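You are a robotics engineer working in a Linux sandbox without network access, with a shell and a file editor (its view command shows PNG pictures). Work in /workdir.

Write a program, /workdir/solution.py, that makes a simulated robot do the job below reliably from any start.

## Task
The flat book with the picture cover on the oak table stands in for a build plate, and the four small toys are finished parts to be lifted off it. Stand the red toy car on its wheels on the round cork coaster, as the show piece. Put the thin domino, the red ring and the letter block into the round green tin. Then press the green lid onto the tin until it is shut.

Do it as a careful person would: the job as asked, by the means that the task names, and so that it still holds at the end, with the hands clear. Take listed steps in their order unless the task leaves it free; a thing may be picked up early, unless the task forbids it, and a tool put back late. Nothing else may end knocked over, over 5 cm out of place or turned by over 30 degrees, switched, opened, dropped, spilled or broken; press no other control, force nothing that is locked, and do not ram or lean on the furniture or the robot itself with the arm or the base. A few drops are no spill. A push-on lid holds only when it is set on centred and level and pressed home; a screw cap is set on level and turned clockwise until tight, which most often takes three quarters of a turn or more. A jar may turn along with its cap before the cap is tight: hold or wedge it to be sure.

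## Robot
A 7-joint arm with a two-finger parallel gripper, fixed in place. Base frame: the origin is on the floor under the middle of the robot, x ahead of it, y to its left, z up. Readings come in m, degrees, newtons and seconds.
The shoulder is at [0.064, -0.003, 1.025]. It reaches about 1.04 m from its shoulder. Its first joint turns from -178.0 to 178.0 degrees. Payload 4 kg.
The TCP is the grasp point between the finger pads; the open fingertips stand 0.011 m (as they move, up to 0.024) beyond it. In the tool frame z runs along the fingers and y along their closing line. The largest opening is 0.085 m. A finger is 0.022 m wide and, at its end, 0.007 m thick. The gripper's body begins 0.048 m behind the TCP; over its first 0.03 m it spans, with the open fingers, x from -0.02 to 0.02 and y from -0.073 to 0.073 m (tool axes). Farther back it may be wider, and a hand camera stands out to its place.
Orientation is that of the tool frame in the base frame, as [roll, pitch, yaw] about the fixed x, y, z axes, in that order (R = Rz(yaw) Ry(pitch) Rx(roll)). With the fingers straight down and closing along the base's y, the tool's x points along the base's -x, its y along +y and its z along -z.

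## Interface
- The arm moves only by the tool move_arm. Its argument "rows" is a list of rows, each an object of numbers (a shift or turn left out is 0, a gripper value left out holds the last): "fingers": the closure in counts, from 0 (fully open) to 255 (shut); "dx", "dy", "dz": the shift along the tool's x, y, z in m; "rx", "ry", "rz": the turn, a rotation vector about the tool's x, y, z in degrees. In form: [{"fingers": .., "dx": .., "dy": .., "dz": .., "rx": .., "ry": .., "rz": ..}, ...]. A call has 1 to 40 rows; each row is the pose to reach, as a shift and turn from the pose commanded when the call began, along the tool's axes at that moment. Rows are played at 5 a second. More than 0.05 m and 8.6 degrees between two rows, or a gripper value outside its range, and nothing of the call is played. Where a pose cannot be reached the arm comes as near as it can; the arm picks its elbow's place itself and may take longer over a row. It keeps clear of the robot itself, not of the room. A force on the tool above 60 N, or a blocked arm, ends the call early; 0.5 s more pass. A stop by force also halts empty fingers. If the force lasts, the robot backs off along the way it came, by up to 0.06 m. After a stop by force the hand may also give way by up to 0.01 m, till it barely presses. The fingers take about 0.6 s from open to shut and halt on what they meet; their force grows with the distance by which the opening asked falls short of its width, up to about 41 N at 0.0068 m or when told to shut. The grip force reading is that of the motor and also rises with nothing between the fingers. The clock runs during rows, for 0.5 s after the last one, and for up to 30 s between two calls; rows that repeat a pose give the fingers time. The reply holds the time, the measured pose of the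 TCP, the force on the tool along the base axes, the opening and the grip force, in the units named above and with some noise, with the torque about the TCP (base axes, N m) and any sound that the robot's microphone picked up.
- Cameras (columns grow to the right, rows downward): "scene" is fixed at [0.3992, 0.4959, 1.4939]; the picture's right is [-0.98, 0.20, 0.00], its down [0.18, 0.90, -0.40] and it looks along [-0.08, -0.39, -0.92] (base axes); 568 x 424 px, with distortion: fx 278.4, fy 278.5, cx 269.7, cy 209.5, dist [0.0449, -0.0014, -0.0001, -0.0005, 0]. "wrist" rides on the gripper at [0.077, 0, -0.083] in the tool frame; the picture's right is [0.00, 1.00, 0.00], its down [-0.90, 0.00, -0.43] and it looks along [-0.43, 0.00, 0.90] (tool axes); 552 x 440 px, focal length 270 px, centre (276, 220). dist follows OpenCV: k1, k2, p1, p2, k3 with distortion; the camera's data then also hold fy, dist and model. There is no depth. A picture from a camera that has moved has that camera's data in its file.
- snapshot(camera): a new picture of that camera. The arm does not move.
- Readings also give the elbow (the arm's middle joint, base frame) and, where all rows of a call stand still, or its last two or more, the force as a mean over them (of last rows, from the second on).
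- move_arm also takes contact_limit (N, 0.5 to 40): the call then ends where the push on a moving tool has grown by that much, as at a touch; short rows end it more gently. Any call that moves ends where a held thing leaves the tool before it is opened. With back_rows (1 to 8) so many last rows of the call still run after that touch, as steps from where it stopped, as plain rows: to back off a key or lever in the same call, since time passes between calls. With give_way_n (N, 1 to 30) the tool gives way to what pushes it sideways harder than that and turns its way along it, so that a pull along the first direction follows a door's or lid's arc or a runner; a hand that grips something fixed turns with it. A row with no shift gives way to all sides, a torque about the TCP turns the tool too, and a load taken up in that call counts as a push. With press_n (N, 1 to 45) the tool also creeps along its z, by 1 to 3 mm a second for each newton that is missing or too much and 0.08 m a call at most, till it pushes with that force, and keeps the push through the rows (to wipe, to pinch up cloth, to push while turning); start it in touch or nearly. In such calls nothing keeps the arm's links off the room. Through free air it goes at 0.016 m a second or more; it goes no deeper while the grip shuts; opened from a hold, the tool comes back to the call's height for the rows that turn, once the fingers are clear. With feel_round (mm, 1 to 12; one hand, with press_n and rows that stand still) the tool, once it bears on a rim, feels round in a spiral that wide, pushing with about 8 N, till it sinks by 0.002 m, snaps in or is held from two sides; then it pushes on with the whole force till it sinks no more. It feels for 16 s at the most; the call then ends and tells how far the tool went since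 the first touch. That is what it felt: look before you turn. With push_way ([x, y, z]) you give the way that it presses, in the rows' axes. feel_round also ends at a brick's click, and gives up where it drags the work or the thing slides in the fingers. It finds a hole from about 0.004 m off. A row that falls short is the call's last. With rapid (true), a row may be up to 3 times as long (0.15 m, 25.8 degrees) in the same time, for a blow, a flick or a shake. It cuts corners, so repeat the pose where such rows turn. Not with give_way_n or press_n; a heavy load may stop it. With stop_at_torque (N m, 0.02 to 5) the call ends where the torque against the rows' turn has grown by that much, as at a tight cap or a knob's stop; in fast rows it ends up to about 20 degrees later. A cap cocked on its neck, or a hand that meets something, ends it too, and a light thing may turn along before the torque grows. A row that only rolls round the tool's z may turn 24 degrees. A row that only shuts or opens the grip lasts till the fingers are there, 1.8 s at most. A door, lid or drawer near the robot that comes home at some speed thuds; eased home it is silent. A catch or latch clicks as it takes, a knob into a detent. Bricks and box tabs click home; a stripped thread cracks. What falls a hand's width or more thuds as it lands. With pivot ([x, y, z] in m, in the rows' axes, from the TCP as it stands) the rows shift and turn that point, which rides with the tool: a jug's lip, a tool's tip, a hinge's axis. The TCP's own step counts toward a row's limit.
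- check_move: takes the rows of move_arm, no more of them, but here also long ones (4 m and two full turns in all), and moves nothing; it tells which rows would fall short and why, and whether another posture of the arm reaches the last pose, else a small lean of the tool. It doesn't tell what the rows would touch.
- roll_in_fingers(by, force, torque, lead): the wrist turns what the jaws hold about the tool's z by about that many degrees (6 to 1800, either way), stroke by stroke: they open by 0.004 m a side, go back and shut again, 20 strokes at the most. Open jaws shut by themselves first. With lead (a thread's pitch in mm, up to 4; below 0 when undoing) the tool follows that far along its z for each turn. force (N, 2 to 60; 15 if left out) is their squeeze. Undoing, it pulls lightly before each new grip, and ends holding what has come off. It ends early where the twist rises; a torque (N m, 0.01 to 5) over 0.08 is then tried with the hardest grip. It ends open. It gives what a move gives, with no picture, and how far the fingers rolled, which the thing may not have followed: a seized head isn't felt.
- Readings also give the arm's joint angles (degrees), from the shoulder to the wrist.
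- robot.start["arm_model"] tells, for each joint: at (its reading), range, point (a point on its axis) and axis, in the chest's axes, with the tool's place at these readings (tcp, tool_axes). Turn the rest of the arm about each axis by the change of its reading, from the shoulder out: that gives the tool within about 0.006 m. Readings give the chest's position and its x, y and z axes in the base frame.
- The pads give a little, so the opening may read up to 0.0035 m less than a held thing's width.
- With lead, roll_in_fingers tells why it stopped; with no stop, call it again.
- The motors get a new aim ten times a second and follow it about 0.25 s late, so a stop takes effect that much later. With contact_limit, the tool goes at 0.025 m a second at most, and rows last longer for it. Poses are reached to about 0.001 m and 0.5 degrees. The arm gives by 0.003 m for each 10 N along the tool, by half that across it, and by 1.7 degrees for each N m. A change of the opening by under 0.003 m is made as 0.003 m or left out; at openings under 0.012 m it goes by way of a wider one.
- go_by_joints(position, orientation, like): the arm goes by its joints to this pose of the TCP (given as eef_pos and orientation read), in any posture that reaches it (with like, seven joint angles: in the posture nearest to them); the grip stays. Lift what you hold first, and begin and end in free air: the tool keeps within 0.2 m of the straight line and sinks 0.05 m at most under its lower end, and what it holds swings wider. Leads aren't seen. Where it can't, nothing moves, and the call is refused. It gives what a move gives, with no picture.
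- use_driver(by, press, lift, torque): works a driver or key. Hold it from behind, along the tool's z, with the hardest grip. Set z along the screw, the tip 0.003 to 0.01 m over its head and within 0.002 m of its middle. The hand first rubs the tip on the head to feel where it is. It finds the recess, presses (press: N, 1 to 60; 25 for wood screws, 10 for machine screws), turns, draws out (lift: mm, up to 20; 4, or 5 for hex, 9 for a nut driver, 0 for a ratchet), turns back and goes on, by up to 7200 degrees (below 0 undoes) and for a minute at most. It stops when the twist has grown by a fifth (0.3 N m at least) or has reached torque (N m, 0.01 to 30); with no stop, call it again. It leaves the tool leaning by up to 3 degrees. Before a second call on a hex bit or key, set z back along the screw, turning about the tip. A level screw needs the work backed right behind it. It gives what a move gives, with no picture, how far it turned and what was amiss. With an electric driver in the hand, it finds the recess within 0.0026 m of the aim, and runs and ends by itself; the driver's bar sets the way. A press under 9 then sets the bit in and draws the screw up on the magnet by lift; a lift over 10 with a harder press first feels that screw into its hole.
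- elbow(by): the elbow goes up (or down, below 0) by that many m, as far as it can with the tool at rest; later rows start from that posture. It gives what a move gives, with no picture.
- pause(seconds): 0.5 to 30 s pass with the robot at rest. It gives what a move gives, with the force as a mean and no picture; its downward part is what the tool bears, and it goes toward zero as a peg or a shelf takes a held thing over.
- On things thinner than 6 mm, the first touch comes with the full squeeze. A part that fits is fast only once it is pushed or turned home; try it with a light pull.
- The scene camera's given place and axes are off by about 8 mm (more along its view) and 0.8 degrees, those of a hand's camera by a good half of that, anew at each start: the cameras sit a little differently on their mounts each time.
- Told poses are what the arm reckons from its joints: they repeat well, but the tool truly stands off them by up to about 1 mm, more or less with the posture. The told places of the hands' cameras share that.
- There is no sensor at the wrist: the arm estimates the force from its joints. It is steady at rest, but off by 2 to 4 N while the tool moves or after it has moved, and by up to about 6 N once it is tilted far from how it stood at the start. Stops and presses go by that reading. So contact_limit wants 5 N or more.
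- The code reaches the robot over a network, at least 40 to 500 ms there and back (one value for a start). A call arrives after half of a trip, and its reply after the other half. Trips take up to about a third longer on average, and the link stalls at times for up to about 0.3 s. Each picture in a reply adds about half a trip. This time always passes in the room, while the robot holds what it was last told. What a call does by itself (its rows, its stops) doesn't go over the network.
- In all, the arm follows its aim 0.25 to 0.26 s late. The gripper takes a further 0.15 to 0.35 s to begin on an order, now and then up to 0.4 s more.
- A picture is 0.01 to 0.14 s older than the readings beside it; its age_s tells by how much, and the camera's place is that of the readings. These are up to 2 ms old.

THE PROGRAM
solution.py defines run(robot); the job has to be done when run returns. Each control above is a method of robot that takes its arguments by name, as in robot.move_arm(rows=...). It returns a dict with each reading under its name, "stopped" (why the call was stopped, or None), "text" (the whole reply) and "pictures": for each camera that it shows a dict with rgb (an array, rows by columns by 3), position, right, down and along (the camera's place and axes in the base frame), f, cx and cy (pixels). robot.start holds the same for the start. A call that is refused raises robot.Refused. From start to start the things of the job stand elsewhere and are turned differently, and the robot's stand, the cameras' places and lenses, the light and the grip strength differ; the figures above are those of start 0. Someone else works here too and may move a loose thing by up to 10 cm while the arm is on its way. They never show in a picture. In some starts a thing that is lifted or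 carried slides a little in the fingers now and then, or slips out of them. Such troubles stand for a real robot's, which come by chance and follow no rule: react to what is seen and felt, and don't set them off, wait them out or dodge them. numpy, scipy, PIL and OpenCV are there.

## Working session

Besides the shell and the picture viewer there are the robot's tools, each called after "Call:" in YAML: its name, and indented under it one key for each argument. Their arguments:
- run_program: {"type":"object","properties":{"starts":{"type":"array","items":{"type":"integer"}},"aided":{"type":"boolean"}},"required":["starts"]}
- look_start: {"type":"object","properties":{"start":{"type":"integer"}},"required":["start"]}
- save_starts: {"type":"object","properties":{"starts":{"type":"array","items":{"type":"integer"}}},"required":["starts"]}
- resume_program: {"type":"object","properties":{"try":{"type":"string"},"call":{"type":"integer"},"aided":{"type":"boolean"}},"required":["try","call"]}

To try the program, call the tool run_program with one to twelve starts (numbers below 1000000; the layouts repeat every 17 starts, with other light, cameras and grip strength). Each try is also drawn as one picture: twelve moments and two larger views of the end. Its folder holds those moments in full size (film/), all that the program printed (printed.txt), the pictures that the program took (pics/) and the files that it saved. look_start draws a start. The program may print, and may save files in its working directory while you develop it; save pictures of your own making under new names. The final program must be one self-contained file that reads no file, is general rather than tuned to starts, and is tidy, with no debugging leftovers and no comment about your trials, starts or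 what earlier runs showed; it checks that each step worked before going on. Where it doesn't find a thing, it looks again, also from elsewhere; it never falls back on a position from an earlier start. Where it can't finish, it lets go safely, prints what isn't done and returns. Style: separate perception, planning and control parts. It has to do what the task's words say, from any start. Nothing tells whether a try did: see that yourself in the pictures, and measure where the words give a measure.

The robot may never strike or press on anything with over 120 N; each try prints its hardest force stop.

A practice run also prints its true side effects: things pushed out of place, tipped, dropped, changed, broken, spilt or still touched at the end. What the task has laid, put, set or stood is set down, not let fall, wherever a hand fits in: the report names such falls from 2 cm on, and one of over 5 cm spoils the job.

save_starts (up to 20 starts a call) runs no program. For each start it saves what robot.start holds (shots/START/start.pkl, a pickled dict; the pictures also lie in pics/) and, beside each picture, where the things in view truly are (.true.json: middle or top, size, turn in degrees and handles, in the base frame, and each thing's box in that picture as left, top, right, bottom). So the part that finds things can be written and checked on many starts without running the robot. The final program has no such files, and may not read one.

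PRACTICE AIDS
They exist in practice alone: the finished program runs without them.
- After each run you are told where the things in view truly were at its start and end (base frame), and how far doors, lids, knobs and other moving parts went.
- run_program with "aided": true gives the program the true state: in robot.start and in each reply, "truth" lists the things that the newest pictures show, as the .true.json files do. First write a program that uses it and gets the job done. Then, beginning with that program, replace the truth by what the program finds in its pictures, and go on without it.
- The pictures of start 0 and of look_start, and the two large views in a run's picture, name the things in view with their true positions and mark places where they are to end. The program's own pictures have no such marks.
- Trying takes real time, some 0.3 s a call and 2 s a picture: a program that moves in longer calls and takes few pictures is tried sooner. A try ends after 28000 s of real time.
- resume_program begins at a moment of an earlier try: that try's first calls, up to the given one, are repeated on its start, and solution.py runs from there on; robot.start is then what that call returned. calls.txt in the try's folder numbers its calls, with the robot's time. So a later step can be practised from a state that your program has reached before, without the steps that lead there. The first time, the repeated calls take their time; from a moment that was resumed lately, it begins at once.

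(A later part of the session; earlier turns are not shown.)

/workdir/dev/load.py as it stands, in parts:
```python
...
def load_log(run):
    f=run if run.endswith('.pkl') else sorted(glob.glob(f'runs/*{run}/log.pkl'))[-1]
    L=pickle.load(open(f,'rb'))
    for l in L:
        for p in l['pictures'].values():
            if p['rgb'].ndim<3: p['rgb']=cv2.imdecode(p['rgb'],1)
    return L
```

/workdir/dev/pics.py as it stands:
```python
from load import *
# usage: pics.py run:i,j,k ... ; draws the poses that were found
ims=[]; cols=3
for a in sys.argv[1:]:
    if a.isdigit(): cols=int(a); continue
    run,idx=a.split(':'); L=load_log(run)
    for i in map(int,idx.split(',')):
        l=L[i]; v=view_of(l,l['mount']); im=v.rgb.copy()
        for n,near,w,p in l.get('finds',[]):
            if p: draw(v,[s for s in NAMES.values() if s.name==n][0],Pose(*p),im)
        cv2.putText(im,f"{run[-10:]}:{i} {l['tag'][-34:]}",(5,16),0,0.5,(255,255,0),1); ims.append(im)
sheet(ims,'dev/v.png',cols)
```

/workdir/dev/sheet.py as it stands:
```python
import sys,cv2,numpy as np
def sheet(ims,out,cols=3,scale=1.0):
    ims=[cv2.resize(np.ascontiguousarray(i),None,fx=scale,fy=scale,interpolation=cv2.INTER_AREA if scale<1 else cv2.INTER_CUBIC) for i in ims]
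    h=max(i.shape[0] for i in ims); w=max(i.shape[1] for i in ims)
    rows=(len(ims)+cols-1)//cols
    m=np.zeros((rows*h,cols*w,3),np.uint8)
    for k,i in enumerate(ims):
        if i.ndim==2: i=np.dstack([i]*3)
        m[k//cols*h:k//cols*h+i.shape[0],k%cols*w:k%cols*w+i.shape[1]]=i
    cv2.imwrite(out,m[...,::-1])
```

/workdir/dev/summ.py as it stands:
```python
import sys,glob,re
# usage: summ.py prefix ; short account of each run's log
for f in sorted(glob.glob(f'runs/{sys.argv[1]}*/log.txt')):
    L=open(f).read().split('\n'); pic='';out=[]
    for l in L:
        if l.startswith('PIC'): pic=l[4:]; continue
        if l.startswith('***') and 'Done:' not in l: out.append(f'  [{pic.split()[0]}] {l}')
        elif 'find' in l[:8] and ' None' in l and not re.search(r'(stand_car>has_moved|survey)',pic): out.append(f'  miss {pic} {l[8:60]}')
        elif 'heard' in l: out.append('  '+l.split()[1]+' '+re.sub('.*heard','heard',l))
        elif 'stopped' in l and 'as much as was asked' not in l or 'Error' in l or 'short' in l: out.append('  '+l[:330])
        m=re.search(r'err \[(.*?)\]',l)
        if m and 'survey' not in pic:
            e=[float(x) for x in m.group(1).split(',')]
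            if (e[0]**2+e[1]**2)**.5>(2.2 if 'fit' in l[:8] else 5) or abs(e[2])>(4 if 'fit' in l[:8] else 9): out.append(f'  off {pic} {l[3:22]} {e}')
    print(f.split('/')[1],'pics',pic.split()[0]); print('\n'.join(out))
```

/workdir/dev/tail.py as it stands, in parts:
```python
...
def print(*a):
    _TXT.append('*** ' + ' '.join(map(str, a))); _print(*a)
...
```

```bash
cd /workdir; python dev/summ.py 007 | cut -c1-250 | awk 'NR<=75'
```

```text
007_start1 pics 48
  off 9 stand_car>regard_load fit1 toy car [0.380 [0.7, -1.5, 4.7]
  stow:domino>approach:tin>travel heard: thud', 'stopped in row 4: the held thing left the tool; the commanded pose is now the measured one']
  [15] *** Setback: the thing slipped out of the fingers.
  miss 16 is_stowed:domino>locate:domino domino None TRUE [0.384, 0.296, 0.775] 81.0 0 (1.0s)
  miss 17 is_stowed:domino>locate:domino tin None TRUE [0.405, -0.222, 0.76] -120.0 0 (0.2s)
  off 33 is_stowed:block>locate:block find letter block [ [0.4, 0.1, 24.1]
   260.2 shut_tin>lower n4 contact_limit=8 p=[0.405, -0.2251, 0.8957] h=-32.9 t=4.9 F=[-1.0, -1.2, 0.7] w=0.0 ['stopped in row 4: the held thing left the tool; the commanded pose is now the measured one']
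  [38] *** Setback: the thing slipped out of the fingers.
  miss 39 shut_tin>approach:tin tin None TRUE [0.405, -0.222, 0.76] -120.0 0 (0.2s)
  miss 40 shut_tin>approach:tin>locate:tin tin None TRUE [0.405, -0.222, 0.76] -120.0 0 (0.3s)
   268.4 shut_tin>approach:tin>locate:tin>travel n9  p=[0.3427, -0.2266, 0.9872] h=-0.1 t=37.5 F=[-0.5, -0.1, 0.3] w=0.0851 ['out of reach, approached as far as the arm can: row 7 (row 7: joint 1 at its end (1 is at the shoulder); short by 0.004 m an
   269.2 shut_tin>approach:tin>locate:tin>travel n3  p=[0.3428, -0.2266, 0.9871] h=-0.1 t=37.4 F=[-0.3, 0.2, 0.3] w=0.0851 ['out of reach, approached as far as the arm can: row 1 (row 1: joint 1 at its end (1 is at the shoulder); short by 0.006 m and
   270.0 shut_tin>approach:tin>locate:tin>travel n3  p=[0.3428, -0.2266, 0.987] h=-0.2 t=37.4 F=[-0.2, -0.1, 0.2] w=0.0851 ['out of reach, approached as far as the arm can: row 1 (row 1: joint 1 at its end (1 is at the shoulder); short by 0.006 m and
  [40] *** Setback: the arm can't reach there.
  miss 41 shut_tin>approach:tin tin None TRUE [0.405, -0.222, 0.76] -120.0 0 (0.2s)
  miss 42 shut_tin>approach:tin>locate:tin tin None TRUE [0.405, -0.222, 0.76] -120.0 0 (0.2s)
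   276.7 shut_tin>approach:tin>locate:tin>travel n9  p=[0.3422, -0.2264, 0.9851] h=-0.4 t=37.1 F=[-0.6, 0.3, 0.5] w=0.0851 ['out of reach, approached as far as the arm can: row 7 (row 7: joint 1 at its end (1 is at the shoulder); short by 0.005 m and
   277.5 shut_tin>approach:tin>locate:tin>travel n3  p=[0.3423, -0.2262, 0.9862] h=-0.4 t=37.4 F=[-1.1, -0.8, 0.3] w=0.0851 ['out of reach, approached as far as the arm can: row 1 (row 1: joint 1 at its end (1 is at the shoulder); short by 0.006 m an
   278.3 shut_tin>approach:tin>locate:tin>travel n3  p=[0.3423, -0.2262, 0.9872] h=0.1 t=37.4 F=[-1.4, -0.5, 0.2] w=0.0851 ['out of reach, approached as far as the arm can: row 1 (row 1: joint 1 at its end (1 is at the shoulder); short by 0.006 m and
  [42] *** Setback: the arm can't reach there.
  miss 43 shut_tin>approach:tin tin None TRUE [0.405, -0.222, 0.76] -120.0 0 (0.2s)
  miss 44 shut_tin>approach:tin>locate:tin tin None TRUE [0.405, -0.222, 0.76] -120.0 0 (0.2s)
   285.2 shut_tin>approach:tin>locate:tin>travel n9  p=[0.3423, -0.2261, 0.9852] h=-0.4 t=36.7 F=[-2.7, -2.0, 1.2] w=0.0851 ['out of reach, approached as far as the arm can: row 7 (row 7: joint 1 at its end (1 is at the shoulder); short by 0.005 m an
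   286.0 shut_tin>approach:tin>locate:tin>travel n3  p=[0.3424, -0.2263, 0.986] h=-0.5 t=37.0 F=[-1.1, -0.2, 0.4] w=0.0851 ['out of reach, approached as far as the arm can: row 1 (row 1: joint 1 at its end (1 is at the shoulder); short by 0.006 m and
   286.8 shut_tin>approach:tin>locate:tin>travel n3  p=[0.3429, -0.227, 0.9871] h=-0.4 t=36.9 F=[0.1, 1.2, -2.2] w=0.0851 ['out of reach, approached as far as the arm can: row 1 (row 1: joint 1 at its end (1 is at the shoulder); short by 0.006 m and 
  [44] *** Setback: the arm can't reach there.
  miss 45 shut_tin>approach:tin tin None TRUE [0.405, -0.222, 0.76] -120.0 0 (0.2s)
  miss 46 shut_tin>approach:tin>locate:tin tin None TRUE [0.405, -0.222, 0.76] -120.0 0 (0.2s)
   293.4 shut_tin>approach:tin>locate:tin>travel n9  p=[0.3417, -0.225, 0.9864] h=0.1 t=37.2 F=[-2.9, -1.1, -0.2] w=0.0851 ['out of reach, approached as far as the arm can: row 7 (row 7: joint 1 at its end (1 is at the shoulder); short by 0.004 m and
   294.1 shut_tin>approach:tin>locate:tin>travel n3  p=[0.3419, -0.2255, 0.9864] h=-0.0 t=37.2 F=[-3.3, -1.1, -1.0] w=0.0851 ['out of reach, approached as far as the arm can: row 1 (row 1: joint 1 at its end (1 is at the shoulder); short by 0.006 m a
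   294.9 shut_tin>approach:tin>locate:tin>travel n3  p=[0.3419, -0.2255, 0.9864] h=-0.0 t=37.1 F=[-3.3, -1.1, -1.0] w=0.0851 ['out of reach, approached as far as the arm can: row 1 (row 1: joint 1 at its end (1 is at the shoulder); short by 0.006 m a
  [46] *** Setback: the arm can't reach there.
  miss 47 shut_tin>approach:tin tin None TRUE [0.405, -0.222, 0.76] -120.0 0 (0.2s)
  miss 48 shut_tin>approach:tin>locate:tin tin None TRUE [0.405, -0.222, 0.76] -120.0 0 (0.3s)
   301.6 shut_tin>approach:tin>locate:tin>travel n9  p=[0.3427, -0.2259, 0.9848] h=-0.5 t=37.0 F=[1.1, 0.2, -1.2] w=0.0851 ['out of reach, approached as far as the arm can: row 7 (row 7: joint 1 at its end (1 is at the shoulder); short by 0.005 m and
   302.4 shut_tin>approach:tin>locate:tin>travel n3  p=[0.3429, -0.226, 0.9859] h=-0.5 t=37.0 F=[1.6, -0.1, -0.3] w=0.0851 ['out of reach, approached as far as the arm can: row 1 (row 1: joint 1 at its end (1 is at the shoulder); short by 0.006 m and
   303.2 shut_tin>approach:tin>locate:tin>travel n3  p=[0.3433, -0.2267, 0.9869] h=-0.0 t=37.3 F=[-0.4, 0.6, 0.3] w=0.0851 ['out of reach, approached as far as the arm can: row 1 (row 1: joint 1 at its end (1 is at the shoulder); short by 0.006 m and
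  [48] *** Setback: the arm can't reach there.
  [48] *** Not done: shutting the tin.
007_start10 pics 44
  off 9 stand_car>regard_load fit1 toy car [0.382 [1.0, -2.1, 3.9]
  off 16 stand_car>regard_load fit1 toy car [0.462 [-0.8, -2.4, 6.4]
  miss 20 stow:domino>pick:domino>measure:domino>locate:domino domino None TRUE [0.38, 0.335, 0.775] 90.0 0 (0.8s)
  miss 21 stow:domino>pick:domino>measure:domino>locate:domino domino None TRUE [0.38, 0.335, 0.775] 90.0 0 (1.3s)
  miss 36 is_stowed:block>locate:block letter block None TRUE [0.415, -0.014, 0.764] 64.0 0
  shut_tin heard: snap']
007_start13 pics 37
  miss 6 stand_car>place_of:coaster>locate:coaster coaster None TRUE [0.455, 0.659, 0.76] 29.0 0 (0.2s)
  off 7 stand_car>place_of:coaster>locate:coaster find coaster [0.650 [195.1, -1091.5, -0.0]
  off 11 stand_car>regard_load fit1 toy car [0.38, [0.0, -0.8, 5.4]
    68.6 stand_car>approach:coaster>travel n8  p=[0.5593, -0.3288, 0.9053] h=-25.9 t=25.1 F=[-0.1, 1.5, -1.1] w=0.036 ['out of reach, approached as far as the arm can: row 5 (row 5: joint 1 at its end (1 is at the shoulder); short by 0.007 m and 1.0 
    69.6 stand_car>approach:coaster>travel n4  p=[0.5603, -0.3297, 0.9058] h=-26.4 t=25.0 F=[0.5, 1.2, -1.8] w=0.036 ['out of reach, approached as far as the arm can: row 1 (row 1: joint 1 at its end (1 is at the shoulder); short by 0.016 m and 3.0 d
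    70.5 stand_car>approach:coaster>travel n4  p=[0.5623, -0.3306, 0.9069] h=-26.4 t=25.0 F=[0.1, 0.4, -2.2] w=0.036 ['out of reach, approached as far as the arm can: row 1 (row 1: joint 1 at its end (1 is at the shoulder); short by 0.015 m and 3.0 d
  [11] *** Setback: the arm can't reach there.
  miss 12 car_is_standing>locate:car coaster None TRUE [0.455, 0.659, 0.76] 29.0 0 (0.1s)
    99.5 car_is_standing>locate:coaster>travel n18  p=[0.5864, -0.3272, 0.8961] h=-26.4 t=25.2 F=[1.3, 0.6, -0.1] w=0.0853 ['out of reach, approached as far as the arm can: row 15 (row 15: joint 1 at its end (1 is at the shoulder); short by 0.013 m a
   100.4 car_is_standing>locate:coaster>travel n4  p=[0.5882, -0.3292, 0.8959] h=-26.4 t=25.1 F=[1.1, 0.6, 0.3] w=0.0853 ['out of reach, approached as far as the arm can: row 1 (row 1: joint 1 at its end (1 is at the shoulder); short by 0.029 m and 3
   101.3 car_is_standing>locate:coaster>travel n4  p=[0.5889, -0.3298, 0.8957] h=-26.4 t=25.1 F=[0.5, 0.6, 0.7] w=0.0853 ['out of reach, approached as far as the arm can: row 1 (row 1: joint 1 at its end (1 is at the shoulder); short by 0.03 m and 3.
  [12] *** Setback: the arm can't reach there.
  off 16 stand_car>regard_load fit1 toy car [0.380 [-0.5, -2.1, 6.8]
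   133.5 stand_car>approach:coaster>travel n8  p=[0.5596, -0.3286, 0.9043] h=-25.7 t=24.6 F=[-0.5, 0.5, -2.0] w=0.036 ['out of reach, approached as far as the arm can: row 5 (row 5: joint 1 at its end (1 is at the shoulder); short by 0.007 m and 2.0 
   134.5 stand_car>approach:coaster>travel n4  p=[0.5606, -0.329, 0.9046] h=-26.1 t=24.6 F=[0.2, 1.2, 0.0] w=0.036 ['out of reach, approached as far as the arm can: row 1 (row 1: joint 1 at its end (1 is at the shoulder); short by 0.015 m and 3.0 deg
   135.4 stand_car>approach:coaster>travel n4  p=[0.5625, -0.3309, 0.9046] h=-26.1 t=24.6 F=[1.1, 0.9, -0.5] w=0.036 ['out of reach, approached as far as the arm can: row 1 (row 1: joint 1 at its end (1 is at the shoulder); short by 0.015 m and 3.0 d
  [16] *** Setback: the arm can't reach there.
  miss 17 car_is_standing>locate:car coaster None TRUE [0.455, 0.659, 0.76] 29.0 0 (0.2s)
   164.7 car_is_standing>locate:coaster>travel n18  p=[0.5886, -0.331, 0.8982] h=-26.6 t=25.3 F=[0.9, 1.5, 0.3] w=0.0853 ['out of reach, approached as far as the arm can: row 15 (row 15: joint 1 at its end (1 is at the shoulder); short by 0.011 m and
   165.5 car_is_standing>locate:coaster>travel n4  p=[0.5903, -0.3307, 0.8982] h=-26.6 t=25.3 F=[-0.1, 1.6, -0.2] w=0.0853 ['out of reach, approached as far as the arm can: row 1 (row 1: joint 1 at its end (1 is at the shoulder); short by 0.029 m and
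   166.4 car_is_standing>locate:coaster>travel n4  p=[0.5912, -0.3309, 0.8979] h=-26.6 t=25.3 F=[0.6, 0.5, -0.8] w=0.0853 ['out of reach, approached as far as the arm can: row 1 (row 1: joint 1 at its end (1 is at the shoulder); short by 0.029 m and 
  [17] *** Setback: the arm can't reach there.
  off 21 stand_car>regard_load fit1 toy car [0.381 [0.1, -1.5, 6.1]
   196.4 stand_car>approach:coaster>travel n8  p=[0.5605, -0.3337, 0.9052] h=-27.9 t=25.3 F=[0.5, 2.8, -0.4] w=0.036 ['out of reach, approached as far as the arm can: row 6 (row 6: joint 1 at its end (1 is at the shoulder); short by 0.024 m and 4.0 d
   197.3 stand_car>approach:coaster>travel n4  p=[0.5615, -0.3341, 0.9051] h=-27.9 t=25.3 F=[0.4, 1.5, 0.0] w=0.036 ['out of reach, approached as far as the arm can: row 1 (row 1: joint 1 at its end (1 is at the shoulder); short by 0.014 m and 3.0 de
   198.1 stand_car>approach:coaster>travel n4  p=[0.5627, -0.3352, 0.9053] h=-28.3 t=25.2 F=[0.3, 2.0, -0.6] w=0.036 ['out of reach, approached as far as the arm can: row 1 (row 1: joint 1 at its end (1 is at the shoulder); short by 0.014 m and 3.0 d
  [21] *** Setback: the arm can't reach there.
```

```bash
cd /workdir && grep -n -m1 -B14 -A3 "can't reach" runs/007_start13/log.txt | cut -c1-300; echo; grep -n -m1 -B22 -A3 "can't reach" runs/007_start1/log.txt | cut -c1-220
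```

```text
35-  51.0 stand_car>pick:car>travel n2  p=[0.3807, 0.2187, 0.8723] h=90.2 t=24.9 F=[-0.7, -0.8, -1.1] w=0.07 
36-  53.9 stand_car>pick:car>straddle:car n11 contact_limit=8 p=[0.3809, 0.2193, 0.8265] h=89.7 t=24.9 F=[-0.5, -0.7, 1.1] w=0.07 
37-  55.7 stand_car>pick:car>straddle:car n6 contact_limit=5 p=[0.3805, 0.2195, 0.8225] h=90.2 t=25.4 F=[-0.4, -0.9, 0.4] w=0.07 
38-PIC 10 stand_car>pick:car>has_moved:car
39-   find toy car [0.3803, 0.2254, 0.7737] yaw 90.1 tilt 0.0 err [0.3, 0.4, -1.3] tyaw 90.0 ttilt 0 (0.3s)
40-  58.2 stand_car>pick:car n2  p=[0.3804, 0.2195, 0.8227] h=90.3 t=25.4 F=[-0.5, -0.9, 0.3] w=0.036 ['mean force: [-0.57, -0.9, 0.38]']
41-  59.9 stand_car>pick:car n5  p=[0.3804, 0.2192, 0.8527] h=90.3 t=25.4 F=[0.0, 0.0, -1.9] w=0.036 
42-PIC 11 stand_car>regard_load
43-   fit1 toy car [0.38, 0.2232, 0.8104] yaw 89.6 tilt 0.4 sup 0.74 seen 0.38 guess [0.3804, 0.2252, 0.8046] yaw 90.3 tilt 0.4 err [0.0, -0.8, 5.4] tyaw 90.0 ttilt 0
44-  61.7 stand_car>approach:coaster>travel n4  p=[0.3806, 0.2192, 0.9059] h=90.3 t=25.5 F=[-0.3, -1.2, -2.8] w=0.036 
45-  66.9 stand_car>approach:coaster>travel n23  p=[0.5263, -0.2341, 0.9065] h=-5.8 t=25.2 F=[1.3, 1.8, -1.8] w=0.036 
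46-  68.6 stand_car>approach:coaster>travel n8  p=[0.5593, -0.3288, 0.9053] h=-25.9 t=25.1 F=[-0.1, 1.5, -1.1] w=0.036 ['out of reach, approached as far as the arm can: row 5 (row 5: joint 1 at its end (1 is at the shoulder); short by 0.007 m and 1.0 degrees)']
47-  69.6 stand_car>approach:coaster>travel n4  p=[0.5603, -0.3297, 0.9058] h=-26.4 t=25.0 F=[0.5, 1.2, -1.8] w=0.036 ['out of reach, approached as far as the arm can: row 1 (row 1: joint 1 at its end (1 is at the shoulder); short by 0.016 m and 3.0 degrees)']
48-  70.5 stand_car>approach:coaster>travel n4  p=[0.5623, -0.3306, 0.9069] h=-26.4 t=25.0 F=[0.1, 0.4, -2.2] w=0.036 ['out of reach, approached as far as the arm can: row 1 (row 1: joint 1 at its end (1 is at the shoulder); short by 0.015 m and 3.0 degrees)']
49:*** Setback: the arm can't reach there.
50-  72.4 recover n6  p=[0.5619, -0.3313, 0.9264] h=-26.4 t=25.0 F=[0.7, 1.2, -2.1] w=0.036 
51-  77.6 recover>travel n23  p=[0.4153, 0.1183, 0.9097] h=68.5 t=25.4 F=[0.1, -1.3, -0.3] w=0.036 
52-  79.5 recover>travel n6  p=[0.3801, 0.22, 0.9058] h=90.0 t=25.6 F=[-0.3, -1.9, -0.9] w=0.036 

191-PIC 37 shut_tin>pick:lid>has_moved:lid
192-   find lid [0.6697, 0.0605, 0.7602] yaw -0.3 tilt 0.5 err [-0.3, 0.5, 0.2] tyaw 90.0 ttilt 0 (0.0s)
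193- 250.1 shut_tin>pick:lid n2  p=[0.6697, 0.0607, 0.8025] h=5.5 t=0.6 F=[0.3, 1.1, 0.8] w=0.0205 ['mean force: [0.04, 0.95, 0.43]']
194- 251.7 shut_tin>pick:lid n5  p=[0.6698, 0.0601, 0.8322] h=5.5 t=0.6 F=[-0.6, 0.0, -2.2] w=0.0211 
195- 253.3 shut_tin>travel n5  p=[0.6696, 0.0599, 0.9055] h=5.5 t=0.6 F=[-0.3, 0.3, -1.4] w=0.0211 
196- 257.7 shut_tin>travel n19  p=[0.407, -0.222, 0.91] h=-32.5 t=0.4 F=[2.2, 1.6, -2.2] w=0.0208 
197-PIC 38 shut_tin>regard_load
198-   fit1 lid [0.4052, -0.2235, 0.8603] yaw -34.2 tilt 5.1 sup 0.96 seen 0.72 guess [0.4067, -0.2222, 0.8683] yaw -34.4 tilt 0.4 err [-0.8, -0.5, 0.3] tyaw 49.0 ttilt 5
199- 258.9 shut_tin>lower n2  p=[0.4059, -0.2239, 0.9106] h=-32.5 t=5.0 F=[-0.4, -1.5, -2.2] w=0.0208 
200- 260.2 shut_tin>lower n4 contact_limit=8 p=[0.405, -0.2251, 0.8957] h=-32.9 t=4.9 F=[-1.0, -1.2, 0.7] w=0.0 ['stopped in row 4: the held thing left the tool; the commanded pose is now the measured one']
201-*** Setback: the thing slipped out of the fingers.
202- 261.2 recover n2  p=[0.4047, -0.2251, 0.9056] h=-32.9 t=4.9 F=[-0.1, -1.2, 0.6] w=0.0 
203- 263.0 tin_is_shut n2  p=[0.4046, -0.2251, 0.9055] h=-33.0 t=4.9 F=[-0.4, -1.0, 0.7] w=0.0851 ['mean force: [-0.22, -1.12, 0.62]']
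204- 264.6 shut_tin>approach:tin>travel n5  p=[0.3786, -0.2042, 0.938] h=-32.9 t=24.8 F=[-0.1, -1.1, -0.6] w=0.0851 
205-PIC 39 shut_tin>approach:tin
206-   find tin None TRUE [0.405, -0.222, 0.76] -120.0 0 (0.2s)
207- 265.9 shut_tin>approach:tin>locate:tin>travel n2  p=[0.3788, -0.2043, 0.9481] h=-32.3 t=25.1 F=[-0.3, 0.4, -1.9] w=0.0851 
208-PIC 40 shut_tin>approach:tin>locate:tin
209-   find tin None TRUE [0.405, -0.222, 0.76] -120.0 0 (0.3s)
210- 268.4 shut_tin>approach:tin>locate:tin>travel n9  p=[0.3427, -0.2266, 0.9872] h=-0.1 t=37.5 F=[-0.5, -0.1, 0.3] w=0.0851 ['out of reach, approached as far as the arm can: row 7 (row 7: joint 1 at its end (1 is at th
211- 269.2 shut_tin>approach:tin>locate:tin>travel n3  p=[0.3428, -0.2266, 0.9871] h=-0.1 t=37.4 F=[-0.3, 0.2, 0.3] w=0.0851 ['out of reach, approached as far as the arm can: row 1 (row 1: joint 1 at its end (1 is at the
212- 270.0 shut_tin>approach:tin>locate:tin>travel n3  p=[0.3428, -0.2266, 0.987] h=-0.2 t=37.4 F=[-0.2, -0.1, 0.2] w=0.0851 ['out of reach, approached as far as the arm can: row 1 (row 1: joint 1 at its end (1 is at the
213:*** Setback: the arm can't reach there.
214- 271.1 recover n2  p=[0.343, -0.2266, 0.9969] h=-0.2 t=37.5 F=[-2.6, 0.2, -1.3] w=0.0851 
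215- 273.0 shut_tin>approach:tin>travel n7  p=[0.3788, -0.2039, 0.9375] h=-32.4 t=24.9 F=[-1.6, -0.1, 2.7] w=0.0851 
216-PIC 41 shut_tin>approach:tin
```

```bash
cd /workdir && python - <<'E'
import sys; sys.path.insert(0,'dev')
from load import *
for r in ('007_start1','007_start13','007_start16'):
    L=load_log(r); print(r)
    for i in (0,1,2,3,4,5,6,7,9,12,16,20,25,30,35,40):
        if i<len(L): s=L[i]['state']; print(' ',i,s['joint angles'],np.round(s['eef_pos'],2),np.round(s['elbow'],2))
E
python dev/pics.py 007_start13:2,6,7 007_start1:16,33,39
```

```text
007_start1
  0 [-12.7, 3.8, 8.1, 100.0, -1.3, 47.2, 1.0] [ 0.52 -0.17  1.1 ] [ 0.09 -0.01  1.45]
  1 [6.4, 4.5, -9.4, 99.1, 1.5, 47.8, -1.1] [0.53 0.13 1.1 ] [ 0.09 -0.    1.44]
  2 [25.3, 5.1, -26.7, 98.9, 3.8, 47.5, -3.1] [0.37 0.37 1.1 ] [0.09 0.01 1.44]
  3 [58.4, 20.5, -0.1, 110.7, 30.1, 56.9, -117.9] [0.36 0.24 0.93] [0.14 0.12 1.42]
  4 [19.5, 25.2, -20.2, 98.8, 9.8, 58.0, -13.8] [0.42 0.24 0.93] [0.23 0.05 1.41]
  5 [-46.0, 44.4, -62.0, 111.7, -2.1, 48.1, 97.2] [0.4  0.15 0.92] [ 0.26 -0.22  1.33]
  6 [-0.1, 3.2, -35.1, 134.9, 5.5, 17.3, -4.7] [0.35 0.2  0.93] [ 0.08 -0.01  1.44]
  7 [-25.3, 35.6, -57.4, 123.5, 15.9, 25.2, 52.0] [0.38 0.22 0.87] [ 0.27 -0.11  1.37]
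  9 [-23.3, 37.7, -54.6, 124.1, 17.6, 22.7, 51.9] [0.38 0.22 0.85] [ 0.29 -0.11  1.36]
  12 [44.7, 27.9, -5.7, 97.3, 4.9, 30.0, -3.8] [0.44 0.44 0.94] [0.2  0.13 1.4 ]
  16 [34.3, 12.7, -4.1, 136.2, 4.7, 5.9, -4.6] [0.36 0.24 0.89] [0.14 0.05 1.43]
  20 [-107.7, -40.4, -129.2, 103.5, -38.1, 54.5, 76.5] [0.38 0.3  0.85] [0.13 0.27 1.34]
  25 [-111.0, -57.0, -111.3, 86.4, -54.3, 74.1, 42.5] [0.48 0.31 0.85] [0.18 0.34 1.25]
  30 [-116.6, -55.5, -103.9, 99.0, -56.6, 73.5, 26.1] [0.48 0.19 0.85] [0.2  0.32 1.26]
  35 [-133.4, -68.3, -85.5, 99.4, -89.7, 78.2, 61.3] [0.64 0.05 0.89] [0.32 0.29 1.17]
  40 [-152.7, -54.1, -64.8, 129.6, -72.3, 78.0, 80.0] [ 0.38 -0.2   0.95] [0.36 0.17 1.27]
007_start13
  0 [-12.5, 4.0, 8.3, 99.5, -1.1, 47.7, 1.3] [ 0.52 -0.17  1.1 ] [ 0.09 -0.01  1.44]
  1 [6.6, 4.3, -9.3, 99.5, 1.5, 46.9, -1.4] [0.53 0.13 1.1 ] [ 0.09 -0.    1.44]
  2 [25.9, 5.5, -26.6, 98.5, 4.6, 47.8, -4.0] [0.37 0.37 1.1 ] [0.1  0.01 1.44]
  3 [60.1, 20.4, 1.0, 110.9, 29.8, 56.3, -117.3] [0.36 0.25 0.93] [0.14 0.12 1.42]
  4 [20.8, 25.2, -19.4, 98.9, 9.3, 57.6, -13.2] [0.41 0.25 0.93] [0.23 0.06 1.41]
  5 [-44.8, 43.7, -60.9, 112.0, -3.7, 48.1, 98.4] [0.4  0.16 0.92] [ 0.26 -0.21  1.33]
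  6 [-168.5, 4.0, -135.8, 131.3, 3.1, 26.4, 0.8] [ 0.36 -0.17  0.97] [0.03 0.01 1.44]
  7 [-175.4, -47.7, -108.2, 84.0, -62.8, 61.9, 44.3] [ 0.6  -0.31  0.97] [0.37 0.04 1.3 ]
  9 [-116.7, -48.0, -99.7, 122.9, -72.9, 81.2, 142.4] [0.38 0.22 0.87] [0.19 0.29 1.3 ]
  12 [-88.3, -60.1, -56.4, 131.8, -71.1, 89.3, 84.8] [0.35 0.21 0.95] [0.04 0.37 1.23]
  16 [-116.9, -57.7, -93.5, 124.3, -78.1, 91.2, 147.7] [0.38 0.22 0.85] [0.21 0.33 1.24]
  20 [-118.4, -61.1, -96.9, 125.6, -82.2, 90.4, 150.7] [0.38 0.22 0.82] [0.23 0.33 1.22]
  25 [-117.4, -61.4, -96.3, 125.2, -82.0, 90.2, 149.2] [0.38 0.22 0.82] [0.22 0.34 1.22]
  30 [-117.5, -65.5, -92.8, 125.3, -83.5, 96.1, 150.2] [0.38 0.22 0.82] [0.23 0.35 1.19]
  35 [-169.7, -80.5, -88.1, 94.1, -85.7, 67.0, 12.3] [ 0.54 -0.35  0.81] [0.47 0.09 1.09]
007_start16
  0 [-12.8, 4.1, 8.1, 99.4, -1.4, 47.8, 1.0] [ 0.52 -0.17  1.1 ] [ 0.09 -0.01  1.44]
  1 [6.4, 4.2, -9.6, 99.9, 1.9, 47.0, -1.5] [0.53 0.13 1.1 ] [ 0.09 -0.    1.44]
  2 [25.4, 5.3, -26.9, 98.6, 4.3, 47.8, -3.3] [0.37 0.37 1.1 ] [0.09 0.01 1.44]
  3 [54.3, 31.7, 4.9, 90.9, 25.5, 61.0, -106.0] [0.46 0.29 0.93] [0.19 0.18 1.38]
  4 [19.9, 39.0, -22.3, 75.4, 14.6, 68.4, -15.2] [0.52 0.29 0.93] [0.31 0.08 1.35]
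  5 [-34.9, 56.0, -67.2, 93.9, 12.7, 53.3, 78.7] [0.5  0.2  0.92] [ 0.34 -0.2   1.27]
  6 [25.3, 15.7, -9.0, 118.1, 7.8, 21.3, -7.4] [0.46 0.25 0.93] [0.16 0.04 1.43]
  7 [-27.6, 53.9, -60.7, 108.0, 14.4, 27.0, 63.5] [0.48 0.27 0.87] [ 0.35 -0.16  1.28]
  9 [-26.9, 55.4, -59.0, 109.1, 15.7, 24.2, 63.9] [0.48 0.27 0.85] [ 0.36 -0.16  1.27]
  12 [39.8, 58.5, 5.4, 66.1, -13.7, 16.1, 10.5] [0.71 0.5  0.83] [0.34 0.23 1.24]
  16 [37.6, 49.7, -8.9, 77.8, 8.4, 52.8, 41.7] [0.48 0.39 0.8 ] [0.32 0.19 1.3 ]
  20 [44.7, 32.8, 14.3, 98.1, -17.5, 26.0, 15.1] [0.55 0.34 0.9 ] [0.23 0.16 1.38]
  25 [33.5, 25.1, 11.7, 108.4, -13.9, 22.5, 12.7] [0.55 0.23 0.91] [0.21 0.09 1.4 ]
  30 [7.8, 9.0, 31.6, 127.3, -16.6, 20.7, 16.8] [ 0.45 -0.14  0.94] [0.13 0.   1.44]
  35 [2.3, 5.2, 24.2, 123.8, -6.2, 26.6, 6.6] [ 0.45 -0.14  0.97] [ 0.1  -0.    1.44]
```

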